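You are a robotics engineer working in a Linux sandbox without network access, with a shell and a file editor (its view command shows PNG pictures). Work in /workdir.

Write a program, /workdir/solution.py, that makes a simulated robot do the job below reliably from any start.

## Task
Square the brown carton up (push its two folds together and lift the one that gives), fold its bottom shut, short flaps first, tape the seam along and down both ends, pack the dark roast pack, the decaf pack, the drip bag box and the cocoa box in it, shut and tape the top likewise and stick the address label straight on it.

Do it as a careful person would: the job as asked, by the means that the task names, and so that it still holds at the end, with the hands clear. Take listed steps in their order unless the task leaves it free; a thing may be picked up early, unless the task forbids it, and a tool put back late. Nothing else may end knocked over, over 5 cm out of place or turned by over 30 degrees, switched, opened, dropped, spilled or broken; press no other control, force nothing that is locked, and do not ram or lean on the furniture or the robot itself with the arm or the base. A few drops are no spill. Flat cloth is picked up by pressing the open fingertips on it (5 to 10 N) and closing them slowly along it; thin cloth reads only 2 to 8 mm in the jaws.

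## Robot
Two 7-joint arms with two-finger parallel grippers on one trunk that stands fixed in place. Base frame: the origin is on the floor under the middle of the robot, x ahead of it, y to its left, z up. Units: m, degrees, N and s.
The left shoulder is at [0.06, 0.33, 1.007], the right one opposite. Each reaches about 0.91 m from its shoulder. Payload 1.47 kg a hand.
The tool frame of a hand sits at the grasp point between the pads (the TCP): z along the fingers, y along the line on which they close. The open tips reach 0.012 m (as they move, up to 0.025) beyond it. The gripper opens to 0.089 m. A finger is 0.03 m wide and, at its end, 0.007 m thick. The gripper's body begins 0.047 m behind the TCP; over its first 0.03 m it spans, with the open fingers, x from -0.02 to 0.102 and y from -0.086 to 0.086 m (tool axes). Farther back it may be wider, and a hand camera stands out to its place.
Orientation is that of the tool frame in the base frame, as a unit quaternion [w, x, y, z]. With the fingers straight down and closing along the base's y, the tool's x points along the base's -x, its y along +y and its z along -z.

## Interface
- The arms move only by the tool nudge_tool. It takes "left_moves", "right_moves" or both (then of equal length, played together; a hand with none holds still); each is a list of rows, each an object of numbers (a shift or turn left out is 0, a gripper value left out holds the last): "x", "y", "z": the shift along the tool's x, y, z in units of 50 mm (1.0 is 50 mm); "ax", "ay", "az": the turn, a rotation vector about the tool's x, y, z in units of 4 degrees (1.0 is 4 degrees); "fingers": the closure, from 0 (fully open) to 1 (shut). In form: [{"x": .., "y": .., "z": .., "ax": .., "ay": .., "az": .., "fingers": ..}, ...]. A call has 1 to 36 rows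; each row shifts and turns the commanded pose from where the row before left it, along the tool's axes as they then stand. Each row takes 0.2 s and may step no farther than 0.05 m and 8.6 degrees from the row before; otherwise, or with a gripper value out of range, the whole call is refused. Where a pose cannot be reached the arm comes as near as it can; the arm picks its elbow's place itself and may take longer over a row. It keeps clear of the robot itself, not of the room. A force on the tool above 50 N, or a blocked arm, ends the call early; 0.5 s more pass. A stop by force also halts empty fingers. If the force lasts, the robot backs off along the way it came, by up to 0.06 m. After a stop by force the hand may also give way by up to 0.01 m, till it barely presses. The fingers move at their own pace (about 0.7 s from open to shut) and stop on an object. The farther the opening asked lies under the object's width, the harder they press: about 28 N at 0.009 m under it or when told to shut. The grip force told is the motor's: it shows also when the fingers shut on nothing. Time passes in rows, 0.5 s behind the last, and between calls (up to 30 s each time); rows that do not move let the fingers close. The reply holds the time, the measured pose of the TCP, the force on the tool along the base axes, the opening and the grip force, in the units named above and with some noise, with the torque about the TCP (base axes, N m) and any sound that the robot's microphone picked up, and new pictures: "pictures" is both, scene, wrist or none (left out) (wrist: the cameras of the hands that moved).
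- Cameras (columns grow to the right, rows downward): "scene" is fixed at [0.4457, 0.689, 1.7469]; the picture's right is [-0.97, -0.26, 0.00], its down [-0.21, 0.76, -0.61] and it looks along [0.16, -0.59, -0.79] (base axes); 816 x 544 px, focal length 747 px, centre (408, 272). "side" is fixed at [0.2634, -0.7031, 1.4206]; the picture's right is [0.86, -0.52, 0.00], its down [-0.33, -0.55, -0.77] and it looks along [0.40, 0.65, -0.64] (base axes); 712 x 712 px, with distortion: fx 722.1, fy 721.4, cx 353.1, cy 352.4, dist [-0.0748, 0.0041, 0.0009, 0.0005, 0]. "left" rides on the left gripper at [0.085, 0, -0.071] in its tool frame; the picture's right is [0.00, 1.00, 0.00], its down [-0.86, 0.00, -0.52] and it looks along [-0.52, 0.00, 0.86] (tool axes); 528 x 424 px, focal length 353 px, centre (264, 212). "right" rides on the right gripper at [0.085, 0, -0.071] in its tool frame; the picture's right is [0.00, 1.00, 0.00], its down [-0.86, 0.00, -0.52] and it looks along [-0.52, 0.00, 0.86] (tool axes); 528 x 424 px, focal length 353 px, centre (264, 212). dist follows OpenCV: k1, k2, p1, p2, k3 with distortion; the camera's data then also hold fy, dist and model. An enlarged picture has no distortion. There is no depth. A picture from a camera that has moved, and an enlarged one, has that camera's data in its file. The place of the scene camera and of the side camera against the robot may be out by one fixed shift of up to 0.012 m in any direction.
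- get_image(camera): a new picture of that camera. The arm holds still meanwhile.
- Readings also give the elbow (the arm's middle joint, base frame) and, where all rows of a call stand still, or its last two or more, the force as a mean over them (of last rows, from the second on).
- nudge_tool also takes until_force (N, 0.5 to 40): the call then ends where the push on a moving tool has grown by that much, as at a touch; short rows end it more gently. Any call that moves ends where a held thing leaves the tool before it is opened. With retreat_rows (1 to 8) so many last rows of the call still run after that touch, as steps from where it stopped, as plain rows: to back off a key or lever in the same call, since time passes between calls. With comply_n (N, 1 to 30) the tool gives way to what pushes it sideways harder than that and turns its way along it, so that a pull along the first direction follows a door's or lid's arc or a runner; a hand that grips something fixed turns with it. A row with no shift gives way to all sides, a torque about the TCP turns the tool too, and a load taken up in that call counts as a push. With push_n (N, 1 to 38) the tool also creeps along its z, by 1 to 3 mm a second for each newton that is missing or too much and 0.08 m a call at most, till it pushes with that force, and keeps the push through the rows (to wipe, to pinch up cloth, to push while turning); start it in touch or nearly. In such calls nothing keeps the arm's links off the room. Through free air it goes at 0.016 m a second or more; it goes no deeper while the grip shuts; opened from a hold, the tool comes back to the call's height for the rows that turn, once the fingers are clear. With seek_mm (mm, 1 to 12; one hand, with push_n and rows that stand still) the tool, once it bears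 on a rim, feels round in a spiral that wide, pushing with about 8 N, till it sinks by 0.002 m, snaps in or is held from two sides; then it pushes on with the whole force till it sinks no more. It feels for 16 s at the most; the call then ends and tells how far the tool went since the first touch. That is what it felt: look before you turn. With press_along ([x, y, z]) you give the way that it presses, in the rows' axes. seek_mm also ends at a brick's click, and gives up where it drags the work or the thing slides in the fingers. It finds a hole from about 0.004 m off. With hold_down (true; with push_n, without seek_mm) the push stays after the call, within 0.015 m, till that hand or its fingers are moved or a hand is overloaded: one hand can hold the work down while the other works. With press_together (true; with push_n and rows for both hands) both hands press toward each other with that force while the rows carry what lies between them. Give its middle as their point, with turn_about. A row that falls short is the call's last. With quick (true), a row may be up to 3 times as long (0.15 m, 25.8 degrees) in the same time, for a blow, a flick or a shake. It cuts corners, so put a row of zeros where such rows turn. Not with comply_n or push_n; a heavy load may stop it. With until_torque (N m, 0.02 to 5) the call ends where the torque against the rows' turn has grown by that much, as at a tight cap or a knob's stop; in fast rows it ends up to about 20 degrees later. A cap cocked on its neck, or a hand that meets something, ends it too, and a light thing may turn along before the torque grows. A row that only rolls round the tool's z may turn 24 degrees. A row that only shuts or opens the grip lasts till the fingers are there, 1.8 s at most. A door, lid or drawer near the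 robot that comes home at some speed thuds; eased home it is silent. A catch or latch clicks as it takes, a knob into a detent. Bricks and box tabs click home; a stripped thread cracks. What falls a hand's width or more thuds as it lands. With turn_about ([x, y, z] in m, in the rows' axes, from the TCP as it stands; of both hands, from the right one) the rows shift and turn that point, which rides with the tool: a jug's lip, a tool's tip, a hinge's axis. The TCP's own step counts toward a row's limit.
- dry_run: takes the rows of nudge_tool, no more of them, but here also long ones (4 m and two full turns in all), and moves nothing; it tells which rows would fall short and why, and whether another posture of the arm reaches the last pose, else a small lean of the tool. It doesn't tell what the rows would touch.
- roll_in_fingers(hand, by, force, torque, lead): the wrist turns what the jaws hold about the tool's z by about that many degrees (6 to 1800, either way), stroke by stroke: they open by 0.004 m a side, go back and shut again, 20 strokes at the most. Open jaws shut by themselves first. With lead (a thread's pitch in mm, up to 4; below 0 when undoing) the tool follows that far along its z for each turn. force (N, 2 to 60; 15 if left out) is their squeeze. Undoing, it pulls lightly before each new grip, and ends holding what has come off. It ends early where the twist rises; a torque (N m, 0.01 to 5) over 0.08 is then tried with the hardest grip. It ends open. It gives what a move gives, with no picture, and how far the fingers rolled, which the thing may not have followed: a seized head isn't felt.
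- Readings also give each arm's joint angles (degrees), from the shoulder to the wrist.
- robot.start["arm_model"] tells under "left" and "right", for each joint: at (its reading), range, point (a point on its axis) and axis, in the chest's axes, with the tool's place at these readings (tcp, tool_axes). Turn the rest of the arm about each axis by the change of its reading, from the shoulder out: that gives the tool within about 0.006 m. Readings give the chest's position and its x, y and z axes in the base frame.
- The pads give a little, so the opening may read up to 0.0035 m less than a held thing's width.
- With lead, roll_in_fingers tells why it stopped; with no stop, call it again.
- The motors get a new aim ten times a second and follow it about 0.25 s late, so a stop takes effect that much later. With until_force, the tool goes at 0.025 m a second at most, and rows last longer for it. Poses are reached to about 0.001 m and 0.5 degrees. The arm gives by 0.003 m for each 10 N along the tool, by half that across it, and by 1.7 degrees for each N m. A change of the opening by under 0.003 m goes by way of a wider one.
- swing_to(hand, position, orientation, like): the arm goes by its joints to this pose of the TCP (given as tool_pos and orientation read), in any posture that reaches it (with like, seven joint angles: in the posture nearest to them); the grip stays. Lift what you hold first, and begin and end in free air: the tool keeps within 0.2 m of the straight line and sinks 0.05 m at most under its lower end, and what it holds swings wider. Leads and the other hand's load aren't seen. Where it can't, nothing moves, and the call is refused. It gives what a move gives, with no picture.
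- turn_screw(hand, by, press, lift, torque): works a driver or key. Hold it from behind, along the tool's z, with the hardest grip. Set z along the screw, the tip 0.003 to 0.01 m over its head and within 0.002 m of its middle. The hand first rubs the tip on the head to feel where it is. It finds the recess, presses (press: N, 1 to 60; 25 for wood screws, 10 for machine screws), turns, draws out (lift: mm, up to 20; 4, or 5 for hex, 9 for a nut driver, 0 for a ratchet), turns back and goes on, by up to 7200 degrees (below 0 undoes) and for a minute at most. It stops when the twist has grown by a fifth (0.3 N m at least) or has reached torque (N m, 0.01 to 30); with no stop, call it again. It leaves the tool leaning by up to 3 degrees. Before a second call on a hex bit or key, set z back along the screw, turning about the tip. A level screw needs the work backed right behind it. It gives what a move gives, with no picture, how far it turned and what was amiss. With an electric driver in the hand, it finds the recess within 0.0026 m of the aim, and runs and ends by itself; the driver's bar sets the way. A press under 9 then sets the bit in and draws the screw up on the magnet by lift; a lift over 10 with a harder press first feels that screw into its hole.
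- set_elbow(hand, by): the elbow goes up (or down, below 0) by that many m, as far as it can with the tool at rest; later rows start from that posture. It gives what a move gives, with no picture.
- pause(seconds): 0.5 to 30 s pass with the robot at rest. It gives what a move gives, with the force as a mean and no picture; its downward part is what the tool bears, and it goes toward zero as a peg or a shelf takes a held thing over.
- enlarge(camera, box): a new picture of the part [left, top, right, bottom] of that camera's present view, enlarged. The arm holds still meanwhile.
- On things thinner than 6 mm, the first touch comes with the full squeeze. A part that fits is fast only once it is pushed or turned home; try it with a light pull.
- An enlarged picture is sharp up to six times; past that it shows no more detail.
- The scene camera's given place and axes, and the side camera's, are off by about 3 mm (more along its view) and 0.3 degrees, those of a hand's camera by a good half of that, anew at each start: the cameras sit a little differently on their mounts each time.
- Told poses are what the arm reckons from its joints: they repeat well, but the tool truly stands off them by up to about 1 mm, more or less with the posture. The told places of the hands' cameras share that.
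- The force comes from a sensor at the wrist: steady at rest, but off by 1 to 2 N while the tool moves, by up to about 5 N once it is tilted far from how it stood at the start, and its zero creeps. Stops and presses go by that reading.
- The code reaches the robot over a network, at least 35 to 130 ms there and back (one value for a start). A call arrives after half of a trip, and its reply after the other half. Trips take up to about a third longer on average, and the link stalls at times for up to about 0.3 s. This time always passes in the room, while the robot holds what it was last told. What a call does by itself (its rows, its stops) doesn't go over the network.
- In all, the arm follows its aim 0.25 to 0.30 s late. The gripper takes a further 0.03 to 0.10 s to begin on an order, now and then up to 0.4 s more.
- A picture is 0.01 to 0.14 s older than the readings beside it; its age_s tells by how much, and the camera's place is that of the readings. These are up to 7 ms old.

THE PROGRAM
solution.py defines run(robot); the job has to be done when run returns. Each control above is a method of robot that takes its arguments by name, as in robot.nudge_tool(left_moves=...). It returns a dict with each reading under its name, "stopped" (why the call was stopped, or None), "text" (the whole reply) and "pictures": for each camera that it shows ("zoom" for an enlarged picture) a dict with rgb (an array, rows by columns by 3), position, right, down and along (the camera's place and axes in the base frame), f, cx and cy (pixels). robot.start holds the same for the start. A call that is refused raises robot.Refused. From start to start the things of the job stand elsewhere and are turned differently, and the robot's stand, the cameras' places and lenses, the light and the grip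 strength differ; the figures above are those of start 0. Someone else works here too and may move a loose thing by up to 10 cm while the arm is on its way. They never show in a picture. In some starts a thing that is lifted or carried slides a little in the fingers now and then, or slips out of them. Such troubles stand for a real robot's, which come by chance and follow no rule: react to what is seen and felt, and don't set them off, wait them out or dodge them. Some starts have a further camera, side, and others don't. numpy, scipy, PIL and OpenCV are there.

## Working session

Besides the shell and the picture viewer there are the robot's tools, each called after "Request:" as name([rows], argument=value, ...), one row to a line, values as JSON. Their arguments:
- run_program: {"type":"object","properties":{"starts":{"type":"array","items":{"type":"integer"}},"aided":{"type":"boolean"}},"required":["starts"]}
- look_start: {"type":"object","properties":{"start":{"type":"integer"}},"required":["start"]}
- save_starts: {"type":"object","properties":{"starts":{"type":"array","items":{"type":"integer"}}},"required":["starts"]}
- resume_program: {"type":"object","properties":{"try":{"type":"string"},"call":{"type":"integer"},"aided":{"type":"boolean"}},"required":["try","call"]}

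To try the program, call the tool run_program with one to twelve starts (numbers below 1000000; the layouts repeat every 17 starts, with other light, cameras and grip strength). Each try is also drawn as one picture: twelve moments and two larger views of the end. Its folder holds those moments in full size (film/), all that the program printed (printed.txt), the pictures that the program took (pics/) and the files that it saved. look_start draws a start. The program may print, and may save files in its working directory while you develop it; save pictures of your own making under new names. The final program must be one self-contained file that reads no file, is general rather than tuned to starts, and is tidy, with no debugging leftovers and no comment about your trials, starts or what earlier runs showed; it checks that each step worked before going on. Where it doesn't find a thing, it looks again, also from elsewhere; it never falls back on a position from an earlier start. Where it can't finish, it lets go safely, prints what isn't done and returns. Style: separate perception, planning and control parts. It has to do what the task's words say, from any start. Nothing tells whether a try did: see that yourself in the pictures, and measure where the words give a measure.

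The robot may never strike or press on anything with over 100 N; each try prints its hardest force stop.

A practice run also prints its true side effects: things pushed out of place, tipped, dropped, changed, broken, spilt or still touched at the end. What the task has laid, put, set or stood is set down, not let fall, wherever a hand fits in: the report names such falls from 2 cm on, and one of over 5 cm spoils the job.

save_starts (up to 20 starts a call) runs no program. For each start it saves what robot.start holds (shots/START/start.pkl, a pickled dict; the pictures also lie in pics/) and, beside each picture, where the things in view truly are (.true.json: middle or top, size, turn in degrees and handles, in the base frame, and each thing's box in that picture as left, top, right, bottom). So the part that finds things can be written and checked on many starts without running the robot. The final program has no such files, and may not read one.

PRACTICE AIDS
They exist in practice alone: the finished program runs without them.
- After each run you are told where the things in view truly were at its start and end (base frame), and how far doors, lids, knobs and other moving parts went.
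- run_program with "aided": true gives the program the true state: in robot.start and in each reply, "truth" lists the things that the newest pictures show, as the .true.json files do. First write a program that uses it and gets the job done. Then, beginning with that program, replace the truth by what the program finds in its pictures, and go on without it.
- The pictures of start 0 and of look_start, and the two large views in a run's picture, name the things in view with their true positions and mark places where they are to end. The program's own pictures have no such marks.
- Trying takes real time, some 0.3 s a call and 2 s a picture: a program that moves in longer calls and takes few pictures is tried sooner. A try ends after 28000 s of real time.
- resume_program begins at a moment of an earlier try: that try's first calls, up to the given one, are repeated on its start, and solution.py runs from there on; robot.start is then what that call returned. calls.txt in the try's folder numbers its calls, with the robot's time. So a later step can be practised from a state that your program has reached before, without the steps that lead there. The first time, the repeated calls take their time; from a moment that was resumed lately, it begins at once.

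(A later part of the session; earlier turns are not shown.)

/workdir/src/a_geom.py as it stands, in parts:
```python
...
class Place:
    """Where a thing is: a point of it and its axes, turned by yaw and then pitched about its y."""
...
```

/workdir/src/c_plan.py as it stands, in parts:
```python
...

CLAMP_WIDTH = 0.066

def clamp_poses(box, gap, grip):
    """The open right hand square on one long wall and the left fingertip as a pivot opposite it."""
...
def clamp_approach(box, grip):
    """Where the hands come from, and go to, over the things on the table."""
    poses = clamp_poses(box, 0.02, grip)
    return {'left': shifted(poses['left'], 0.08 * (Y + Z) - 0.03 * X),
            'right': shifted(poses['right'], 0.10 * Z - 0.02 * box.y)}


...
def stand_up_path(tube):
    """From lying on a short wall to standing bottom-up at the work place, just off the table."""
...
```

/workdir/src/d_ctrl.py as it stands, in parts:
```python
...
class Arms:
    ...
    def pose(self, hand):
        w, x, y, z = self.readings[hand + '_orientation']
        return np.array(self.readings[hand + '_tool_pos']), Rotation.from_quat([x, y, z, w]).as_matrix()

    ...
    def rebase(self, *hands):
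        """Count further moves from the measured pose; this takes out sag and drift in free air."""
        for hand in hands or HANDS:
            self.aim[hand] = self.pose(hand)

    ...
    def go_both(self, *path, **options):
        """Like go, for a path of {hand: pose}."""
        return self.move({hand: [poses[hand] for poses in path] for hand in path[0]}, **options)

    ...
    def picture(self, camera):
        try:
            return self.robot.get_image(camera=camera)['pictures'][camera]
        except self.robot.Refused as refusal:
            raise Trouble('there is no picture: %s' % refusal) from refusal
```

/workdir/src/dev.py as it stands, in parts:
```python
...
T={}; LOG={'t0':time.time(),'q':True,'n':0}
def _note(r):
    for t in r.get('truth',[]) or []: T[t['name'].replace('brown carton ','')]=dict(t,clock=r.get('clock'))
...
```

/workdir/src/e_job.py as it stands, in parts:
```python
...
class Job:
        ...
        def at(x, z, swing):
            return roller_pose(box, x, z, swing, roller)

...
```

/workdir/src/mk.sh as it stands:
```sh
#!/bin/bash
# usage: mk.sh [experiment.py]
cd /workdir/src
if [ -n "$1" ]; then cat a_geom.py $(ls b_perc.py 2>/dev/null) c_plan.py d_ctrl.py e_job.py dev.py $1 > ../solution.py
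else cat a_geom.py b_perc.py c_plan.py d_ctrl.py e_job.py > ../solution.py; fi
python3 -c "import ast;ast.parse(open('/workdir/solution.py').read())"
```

```bash
cd /workdir; head -36 runs/036_start7/printed.txt | cut -c1-200
```

```text
1 t62.3/81 l[655 280 1018] F[0.3 0.2 -0.5] w0 q[-19 28 10 80 40 83 -18] 
       C[650 87 853] y-90 t88 
2 t64.3/83 l[450 300 1080] F[-0.2 0.5 0.0] w0 q[3 -33 2 135 -0 58 5] 
       C[650 87 853] y-90 t88 rw=88
3 t67.1/86 r[451 -300 1080] F[0.0 0.2 -0.1] w0 q[3 -33 2 135 -1 58 5] 
4 pic scene C[650 87 853] y-90 t88 rw=88
5 t70.9/91 l[644 132 886] F[-0.1 -0.3 -0.7] w0 q[8 35 -9 95 68 72 -35] | r[660 -146 879] F[0.6 -1.0 0.6] w66 q[1 54 -11 85 92 100 -48] 
6 t72.1/92 l[644 115 887] F[-0.1 0.2 -0.4] w0 q[9 35 -8 95 69 70 -35] | r[660 -129 879] F[0.7 -0.8 0.4] w66 q[2 54 -10 85 92 98 -48] 
7 t72.9/93 l[644 112 887] F[-0.4 3.0 0.0] w0 q[10 35 -8 95 69 70 -35] | r[660 -127 879] F[1.0 -4.1 0.8] w67 q[2 54 -10 85 92 98 -48] 
       C[651 88 853] y-90 t88 rw=88
8 t73.7/95 l[646 112 887] F[-1.3 8.3 0.7] w0 q[10 35 -8 95 69 69 -35] | r[662 -126 878] F[0.9 -8.9 0.6] w68 q[2 54 -10 85 93 98 -48] 
       C[652 88 853] y-90 t89 rw=89
9 t74.5/96 l[646 112 887] F[-0.6 9.7 0.7] w0 q[10 35 -8 95 69 69 -35] | r[662 -126 878] F[1.0 -9.8 0.5] w68 q[2 54 -10 85 93 98 -48] 
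10 t79.0/103 l[628 113 922] F[0.2 1.1 -1.1] w0 q[12 28 -9 100 69 70 -34] | r[644 -126 914] F[0.6 -2.6 0.0] w66 q[2 46 -8 92 91 97 35] !! stopped in row 20 (right hand): the held thing left the tool; t
       C[623 88 921] y-178 t90 rw=90
11 t82.4/110 l[718 32 905] F[8.3 8.6 0.5] w0 q[12 56 -6 57 64 78 -20] | r[546 -135 894] F[-7.0 -8.7 -0.4] w68 q[7 15 0 148 143 76 10] 
       C[698 16 918] y136 t88 rt=3 rw=84
12 t84.5/113 l[719 32 888] F[8.9 7.8 0.0] w0 q[12 58 -5 57 64 77 -21] | r[546 -133 878] F[-8.9 -6.4 1.7] w69 q[7 19 0 148 143 79 9] 
       C[696 18 901] y129 t90 rt=3 rw=88
13 t86.0/116 l[719 29 887] F[-0.1 -0.2 -0.2] w0 q[11 60 -5 54 63 78 -20] | r[542 -137 880] F[0.7 -0.6 -0.4] w80 q[7 18 -0 148 143 79 8] !! stopped in row 4 (right hand): the held thing left the tool; 
       C[690 18 853] y-140 t87 rt=3 rw=87
14 t87.8/118 l[724 34 888] F[0.0 -0.1 -0.2] w0 q[11 61 -5 52 63 79 -20] | r[539 -141 879] F[0.7 -0.4 -0.3] w66 q[6 18 -0 149 142 80 8] 
       C[692 20 853] y-141 t86 rt=3 rw=86
15 t90.0/120 l[706 124 966] F[-0.5 0.0 -0.3] w0 q[4 49 -6 60 60 88 -21] | r[513 -166 979] F[0.7 -0.4 -0.3] w66 q[5 -8 -1 157 136 66 21] 
16 t94.9/126 l[451 300 1080] F[-0.2 0.1 -0.4] w0 q[12 -33 -5 135 -6 58 10] | r[450 -300 1080] F[0.0 0.2 -0.1] w66 q[-7 -34 9 135 5 58 0] 
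17 pic scene C[692 20 853] y-141 t86 rt=3 rw=86
{'name': 'brown carton inside', 'top': [0.585, -0.001, 0.86], 'size': [0.208, 0.178], 'yaw': -141.0, 'clock': None}
18 t97.2/130 r[460 -112 1101] F[0.2 0.2 0.4] w0 q[-9 -23 29 120 21 62 60] 
19 t98.8/132 r[533 41 1091] F[-0.1 0.2 0.6] w0 q[-3 12 45 93 -8 59 90] 
20 t99.6/133 r[534 39 1066] F[0.1 -0.1 0.5] w0 q[-3 11 44 97 -8 55 90] 
21 t100.8/135 r[533 39 1056] F[0.0 0.0 0.3] w0 q[-3 11 44 99 -8 53 90] 
22 t105.4/144 r[606 -16 990] F[3.7 2.6 37.7] w0 q[1 30 39 82 -19 67 87] 
       C[696 24 852] y-141 t83 rt=3 rw=83
23 t107.4/147 r[580 -8 1083] F[0.0 0.1 -0.4] w0 q[-3 19 41 83 -11 68 85] 
       C[692 21 853] y-141 t86 rt=3 rw=86
24 t108.9/149 r[686 -125 1090] F[-0.1 -0.1 0.0] w0 q[-12 27 39 73 -10 67 70] 
```

```bash
cd /workdir/src; sed -i 's/^CLAMP_WIDTH = 0.066/CLAMP_WIDTH = FULL_WIDTH/' c_plan.py; cat > x2.py <<'E'
def run(robot):
    _note(robot.start); j=Job(robot); a=j.arms
    try:
        box=Place([0.651,-0.0097,0.8535],0,-90); grip=(0.025,-0.01); path=stand_up_path(box)
        a.go_both(clamp_approach(box, grip), clamp_poses(box, 0.02, grip), widths={'left': 0, 'right': CLAMP_WIDTH}); a.rebase()
        gap=-0.009; a.go_both(clamp_poses(box,gap,grip),step=0.006)
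        P=[Place(box.point + 0.012 * Z, box.yaw, box.pitch)]+path
        for i in range(0,len(P),4):
            a.go_both(*[clamp_poses(p,gap,grip) for p in P[i:i+4]],step=0.015,turn=6); p=P[i:i+4][-1]
            print('   want',p.at(0,0.097,0),p.pitch,p.yaw,'tq',a.pose('right')[1].T@a.readings['right_wrist_torque'],T['inside']['top'],T['inside']['yaw'])
        a.picture('scene'); print(T['inside'])
    except Trouble as e: print('TROUBLE',e); a.picture('scene')
E
./mk.sh x2.py
```

```text
(no output)
```

Request:
resume_program(try="036_start7", call=21, aided=true)

```text
start 7: the program crashed; ended at 75 s after 3 calls; force stops 0; side effects: parcel is still touched; parcel back is still touched; picture: runs/037_start7/film.png
truly, at the start (base frame, m): brown carton middle [0.655, 0.1, 0.742], turned -90.0 degrees; dark roast pack middle [0.588, 0.28, 0.762], turned -95.0 degrees; brown carton inside top [0.605, 0.099, 0.838], turned -90.0 degrees; decaf pack middle [0.587, -0.27, 0.762], turned -26.0 degrees; drip bag box middle [0.876, 0.254, 0.76], turned -134.0 degrees; cocoa box middle [0.754, -0.317, 0.761], turned -1.0 degrees; address label middle [0.636, 0.43, 0.815], turned -94.0 degrees; brown carton back bottom flap middle [0.551, -0.091, 0.752], turned to 0.0 degrees (shut 90.0, open 0.0); brown carton right bottom flap middle [0.555, -0.106, 0.745], turned to -0.0 degrees (shut 90.0, open 0.0); brown carton back wall middle [0.655, -0.09, 0.752], turned to 178.0 degrees (shut 90.0, open 0.0); brown carton right wall middle [0.655, -0.106, 0.745], turned to 2.0 degrees (shut 90.0, open 0.0); brown carton front bottom flap middle [0.551, 0.099, 0.742], turned to 0.0 degrees (shut 90.0, open 0.0); brown carton left bottom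 flap middle [0.555, 0.114, 0.749], turned to 0.0 degrees (shut 90.0, open 0.0); brown carton left wall middle [0.654, 0.115, 0.749], turned to 2.0 degrees (shut 90.0, open 0.0); brown carton back top flap middle [0.759, -0.09, 0.752], turned to 0.0 degrees (shut 90.0, open 0.0); brown carton right top flap middle [0.755, -0.105, 0.745], turned to -0.0 degrees (shut 90.0, open 0.0)
truly, at the end (base frame, m): brown carton middle [0.646, 0.088, 0.897], turned -178.0 degrees; dark roast pack middle [0.588, 0.28, 0.762], turned -95.0 degrees; decaf pack middle [0.587, -0.27, 0.762], turned -26.0 degrees; drip bag box middle [0.876, 0.254, 0.76], turned -134.0 degrees; cocoa box middle [0.754, -0.317, 0.761], turned -1.0 degrees; address label middle [0.636, 0.43, 0.815], turned -94.0 degrees; brown carton back wall middle [0.647, -0.106, 0.902], turned to 88.9 degrees (shut 90.0, open 0.0); brown carton back top flap middle [0.747, -0.106, 0.876], turned to -0.0 degrees (shut 90.0, open 0.0); brown carton front bottom flap middle [0.545, 0.088, 0.923], turned to 0.0 degrees (shut 90.0, open 0.0); brown carton back bottom flap middle [0.546, -0.106, 0.928], turned to -0.0 degrees (shut 90.0, open 0.0); brown carton front top flap middle [0.746, 0.088, 0.87], turned to 0.0 degrees (shut 90.0, open 0.0); brown carton left wall middle [0.674, -0.008, 1.008], turned to 91.1 degrees (shut 90.0, open 0.0); brown carton left top flap middle [0.771, -0.008, 0.982], turned to 0.0 degrees (shut 90.0, open 0.0); brown carton left bottom flap middle [0.578, -0.008, 1.033], turned to 0.0 degrees (shut 90.0, open 0.0); brown carton right wall middle [0.618, -0.01, 0.791], turned to 91.1 degrees (shut 90.0, open 0.0); brown carton right top flap middle [0.714, -0.01, 0.766], turned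 to 0.1 degrees (shut 90.0, open 0.0)
truly, parts that move: brown carton back bottom flap turns from 90 (shut) to 0 (open) degrees: 0 at the start, 0 to 0 on the way, -0 at the end; brown carton right bottom flap turns from 90 (shut) to 0 (open) degrees: -0 at the start, -0 to -0 on the way, -0 at the end; brown carton back wall turns from 90 (shut) to 0 (open) degrees: 178 at the start, 88.9 to 178 on the way, 88.9 at the end; brown carton right wall turns from 90 (shut) to 0 (open) degrees: 2 at the start, 2 to 91.1 on the way, 91.1 at the end; brown carton front bottom flap turns from 90 (shut) to 0 (open) degrees: 0 at the start, 0 to 0 on the way, 0 at the end; brown carton left bottom flap turns from 90 (shut) to 0 (open) degrees: 0 at the start, 0 to 0 on the way, 0 at the end; brown carton left wall turns from 90 (shut) to 0 (open) degrees: 2 at the start, 2 to 91.1 on the way, 91.1 at the end; brown carton back top flap turns from 90 (shut) to 0 (open) degrees: 0 at the start, 0 to 0 on the way, -0 at the end
1 t71.6/11 l[644 132 887] F[0.2 0.1 -0.5] w0 q[8 35 -8 95 68 72 -36] | r[660 -138 879] F[0.9 -0.6 0.5] w89 q[1 54 -10 85 92 99 -48] 
       C[650 87 853] y-90 t88 rw=88
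2 t73.2/13 l[647 112 887] F[-1.0 9.4 0.7] w0 q[10 35 -8 94 69 70 -34] | r[663 -119 878] F[1.3 -9.9 1.6] w89 q[3 54 -9 85 93 97 -48] 
       C[653 88 853] y-90 t90 rw=90
3 t74.6/16 l[647 112 932] F[-0.8 8.7 -1.0] w0 q[10 31 -8 94 66 72 -30] | r[662 -119 925] F[1.0 -9.8 -0.2] w89 q[3 48 -9 88 92 96 -30] 
       C[646 88 897] y-178 t90 rw=91
Traceback (most recent call last):
  File "solution.py", line 591, in run
    print('   want',p.at(0,0.097,0),p.pitch,p.yaw,'tq',a.pose('right')[1].T@a.readings['right_wrist_torque'],T['inside']['top'],T['inside']['yaw'])
                                                                                                             ~^^^^^^^^^^
KeyError: 'inside'
```

```bash
cd /workdir; ls src dev runs | head -120
```

```text
dev:
base.py
e1.py
e10.py
e11.py
e12.py
e13.py
e14.py
e15.py
e16.py
e17.py
e18.py
e19.py
e2.py
e3.py
e4.py
e5.py
e6.py
e7.py
e8.py
e9.py
grid.py
kin.py
lay.py
lib2.py
m.py
off.py
rect.py

runs:
002_start0
003_start0
004_start7
005_start7
006_start7
007_start7
008_start7
009_start7
010_start7
011_start7
012_start7
013_start7
014_start7
015_start7
016_start7
017_start7
018_start7
019_start7
020_start7
021_start7
022_start7
023_start7
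024_start7
025_start7
026_start7
027_start7
028_start7
029_start7
030_start7
031_start7
032_start7
033_start7
034_start7
035_start7
036_start7
037_start7

src:
a_geom.py
c_plan.py
d_ctrl.py
dev.py
e_job.py
mk.sh
x1.py
x2.py
```

```bash
cd /workdir/src; cat a_geom.py c_plan.py
```

```text
"""Erect a carton, tape its bottom, pack four goods in it, tape its top and label it.

The parts, in order: measures and geometry, perception, planning, control, and the job itself.
Lengths are in metres, angles in degrees, forces in newtons, and places in the base frame.
"""
import math

import cv2
import numpy as np
from scipy.optimize import least_squares
from scipy.spatial.transform import Rotation

# ----------------------------------------------------------------------------------------------
# Measures and geometry
# ----------------------------------------------------------------------------------------------
X, Y, Z = np.eye(3)
HANDS = ('left', 'right')
SIDE = {'left': 1, 'right': -1}
TABLE, TABLE_EDGE = 0.74, 0.49

LONG, SHORT, FLAP, CARD = 0.22, 0.19, 0.095, 0.0035     # inner wall lengths, flap depth, thickness
LONG_HINGE, SHORT_HINGE = 0.056, 0.052                  # heights of the flaps' creases over mid-wall
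END, FLANK = LONG / 2 + CARD, SHORT / 2 + CARD          # outer faces, from the carton's middle
LID, RIM = LONG_HINGE + CARD, LONG_HINGE + FLAP         # a shut and an open end, from the middle

GOODS = {'dark roast pack': (0.100, 0.055, 0.044), 'decaf pack': (0.100, 0.055, 0.044),
         'drip bag box': (0.085, 0.055, 0.040), 'cocoa box': (0.075, 0.050, 0.042)}
LABEL_LENGTH, LABEL_WIDTH, FEEDER_TOP = 0.110, 0.092, 0.815

# The gun's frame lies in the axis of its roll: x toward the nose, z up as it lies.
GUN_GRIP = np.array([-0.0805, -0.026, 0.006])
GUN_ROLLER = np.array([0.106, -0.059, 0.001])
GUN_MIDDLE, ROLLER_RADIUS = TABLE + 0.029, 0.012

FULL_WIDTH, TIP = 0.0888, 0.0245                        # open jaws; shut fingertips beyond the TCP
TIP_CORNERS = np.array([[i * x, j * y, z] for x, y, z in ((0.016, 0.006, TIP), (0.008, 0.013, 0.015))
                        for i in (-1, 1) for j in (-1, 1)])


class Trouble(Exception):
    """A step did not go as it should."""


def cos(degrees):
    return math.cos(math.radians(degrees))


def sin(degrees):
    return math.sin(math.radians(degrees))


def unit(v):
    return np.asarray(v, float) / np.linalg.norm(v)


def wrap(degrees, period=360):
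    return (degrees + period / 2) % period - period / 2


def heading(azimuth):
    return np.array([cos(azimuth), sin(azimuth), 0.0])


def azimuth_of(v):
    return math.degrees(math.atan2(v[1], v[0]))


def rot(axis, degrees):
    return Rotation.from_rotvec(unit(axis) * math.radians(degrees)).as_matrix()


def frame(z, x):
    """The axes (as columns) with this z and with x as near as can be to the one given."""
    z = unit(z)
    x = unit(x - z * (x @ z))
    return np.column_stack([x, np.cross(z, x), z])


def ramp(value, *knots):
    """The piecewise straight function through the (input, output) knots."""
    return float(np.interp(value, *zip(*knots)))


def sweep(start, end, step):
    """Values after start up to end, no farther apart than step."""
    return np.linspace(start, end, 1 + max(1, math.ceil(abs(end - start) / step)))[1:]


class Place:
    """Where a thing is: a point of it and its axes, turned by yaw and then pitched about its y."""

    def __init__(self, point, yaw, pitch=0.0):
        self.point, self.yaw, self.pitch = np.array(point, float), float(yaw), float(pitch)
        self.axes = rot(Z, yaw) @ rot(Y, pitch)
        self.x, self.y, self.z = self.axes.T

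    def at(self, x=0.0, y=0.0, z=0.0):
        return self.point + self.axes @ (x, y, z)

    def gap_to(self, other):
        return float(np.linalg.norm((self.point - other.point)[:2]))


# ----------------------------------------------------------------------------------------------
# Planning: poses (point, axes) of the hands and paths made of them
# ----------------------------------------------------------------------------------------------
# The carton is worked on with its seam aslant: so the gun meets both end walls nearly head-on,
# within reach of the right arm, and the left arm stays out of its way.
WORK_POINT, WORK_YAW = np.array([0.612, -0.04, TABLE]), -47.0
SHOULDERS = {hand: np.array([0.06, 0.33 * SIDE[hand], 1.007]) for hand in HANDS}
CAMERA_POINT = np.array([0.085, 0.0, -0.071])
CAMERA_AXES = np.array([[0.0, 1.0, 0.0], [-0.855, 0.0, -0.519], [-0.519, 0.0, 0.855]]).T


def leaning(toward=0.0, tilt=0.0, camera=0.0):
    """Fingers down with the camera toward one azimuth, then the wrist leant toward another."""
    return rot(heading(toward + 90), tilt) @ frame(-Z, heading(camera))


def shifted(pose, shift):
    return pose[0] + shift, pose[1]


def closure(width):
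    return float(np.clip(1 - width / FULL_WIDTH, 0, 1))


def tip_length(width):
    """How far the fingertips reach beyond the TCP at this opening."""
    return TIP + 0.070 * width - 2.364 * width ** 2


def stretch(hand, pose):
    """The share of the arm's reach that a pose takes."""
    return np.linalg.norm(pose[0] - 0.25 * pose[1][:, 2] - SHOULDERS[hand]) / 0.735


def ready_pose(hand):
    return np.array([0.45, 0.30 * SIDE[hand], 1.08]), leaning(180, 20)


def viewing(eye, target, up=Z):
    """The pose that puts a hand's camera at eye, looking at target."""
    along, down = frame(np.subtract(target, eye), -up).T[[2, 0]]
    axes = Rotation.from_matrix(np.column_stack([np.cross(down, along), down, along]) @ CAMERA_AXES.T).as_matrix()
    return eye - axes @ CAMERA_POINT, axes


def touching(point, normal, axes):
    """Shut fingertips, centred over point, just touch the face that has this outward normal."""
    middle = axes[:, 2] * TIP
    return point - middle + normal * ((middle - TIP_CORNERS @ axes.T) @ normal).max(), axes


def pivoting(point, normal, axes):
    """The foremost corner of the shut fingertips is at point."""
    corners = TIP_CORNERS[:4] @ axes.T
    return point - corners[np.argmin(corners @ normal)], axes


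CLAMP_WIDTH = FULL_WIDTH


def clamp_poses(box, gap, grip):
    """The open right hand square on one long wall and the left fingertip as a pivot opposite it."""
    axes = box.axes @ frame(Y, -Z)
    right = box.at(grip[0], -FLANK - gap - tip_length(CLAMP_WIDTH), grip[1]), axes
    toward = 90 + ramp(box.yaw, (-47, -8), (-15, 0))
    left = pivoting(box.at(grip[0], FLANK + gap, grip[1]), box.y, leaning(toward, 57, toward - 90))
    return {'left': left, 'right': right}


def clamp_approach(box, grip):
    """Where the hands come from, and go to, over the things on the table."""
    poses = clamp_poses(box, 0.02, grip)
    return {'left': shifted(poses['left'], 0.08 * (Y + Z) - 0.03 * X),
            'right': shifted(poses['right'], 0.10 * Z - 0.02 * box.y)}


def resting_height(pitch, bottom):
    """How high the middle of a carton on the table is; bottom is how far that end stands out."""
    upright = cos(pitch)
    return TABLE + END * abs(sin(pitch)) + (RIM * upright if upright > 0 else -bottom * upright)


def stand_up_path(tube):
    """From lying on a short wall to standing bottom-up at the work place, just off the table."""
    path = []
    for t in sweep(0, 1, 1 / 18):
        point = tube.point + t * (WORK_POINT - tube.point) * X
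        point[2] = resting_height(90 * t - 90, RIM) + 0.015
        path.append(Place(point, tube.yaw, 90 * t - 90))
    start, end = path[-1].point, WORK_POINT + (RIM + 0.015) * Z
    return path + [Place(start + min(1, 1.6 * t) * (end - start), tube.yaw + t * (WORK_YAW - tube.yaw))
                   for t in sweep(0, 1, 1 / 12)]


def turn_over_path(box):
    """From bottom-up to upright at the work place, just off the table."""
    path = []
    for t in sweep(0, 1, 1 / 36):
        point = box.point + min(1, 3 * t) * (WORK_POINT - box.point) - 0.04 * sin(180 * t) * box.x
        point[2] = resting_height(-180 * t, LID) + 0.015
        path.append(Place(point, box.yaw + min(1, 3 * t) * (WORK_YAW - box.yaw), -180 * t))
    return path


def short_flap_pose(box, end, angle, lift=0.0):
    """The right fingertips bear down on the edge of a short flap that is folded by angle."""
    inward = -end * box.x
    along, outer = Z * cos(angle) + inward * sin(angle), Z * sin(angle) - inward * cos(angle)
    axes = leaning(box.yaw - 90, ramp(angle, (25, 20), (80, 5)), box.yaw)
    edge = (box.at(end * LONG / 2, 0, SHORT_HINGE) + along * (FLAP - ramp(angle, (50, 0), (95, 0.006)))
            + outer * CARD * min(1, 0.5 + angle / 10) + inward * ramp(angle, (0, 0), (5, 0.0015), (25, 0)))
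    press = ramp(angle, (20, 0.007), (45, 0.0035), (90, 0.0023))
    return edge + (lift - press) * Z - axes @ (0, -0.006 * np.sign(axes[2, 1]), TIP), axes


def short_flaps_hold(box, height):
    """The open left hand bridges both short flaps, beside the right long flap's sweep."""
    axes = leaning(box.yaw + 180, ramp(height, (0.04, 0), (0.12, 14)), box.yaw + 90)
    return box.at(0, 0.03, SHORT_HINGE + CARD + height) - axes[:, 2] * tip_length(FULL_WIDTH), axes


def flap_hand(box, hand):
    return leaning(90, 45, 0) if hand == 'left' else leaning(box.yaw - 90, 45, box.yaw)


def long_flap_pose(box, hand, angle, gap, along=0.0):
    """A hand's fingertips over the outer face of its long flap, which is folded by angle."""
    inward = -SIDE[hand] * box.y
    up, outer = Z * cos(angle) + inward * sin(angle), Z * sin(angle) - inward * cos(angle)
    point = box.at(along, SIDE[hand] * SHORT / 2, LONG_HINGE) + up * ramp(angle, (40, 0.073), (90, 0.055))
    return touching(point + outer * (CARD + gap), outer, flap_hand(box, hand))


SEAM_HOLD_WIDTH = 0.066


def seam_hold(box, height):
    """The half-open left hand astride the seam, on the half that the gun comes to last."""
    axes = leaning(box.yaw + 180, 25, box.yaw)
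    return box.at(-0.05, 0, LID + height + 0.016 * sin(25)) - axes[:, 2] * tip_length(SEAM_HOLD_WIDTH), axes


def flank_hold(box, height):
    """The shut left hand on the left long flap, clear of the gun's track."""
    return touching(box.at(-0.03, 0.072, LID + height), Z, flap_hand(box, 'left'))


def gun_grasp(gun, height=0.0):
    return gun.at(*GUN_GRIP) + height * Z, frame(-Z, gun.x)


def roller_pose(box, x, z, swing, roller):
    """The right hand's pose with the gun's roller (at roller in the tool frame) on the seam's
    plane at (x, z), and the gun swung from upright toward the start wall by swing."""
    axes = box.axes @ rot(Y, swing) @ frame(Y, -Z)
    return box.at(x, 0, z) - axes @ roller, axes
```

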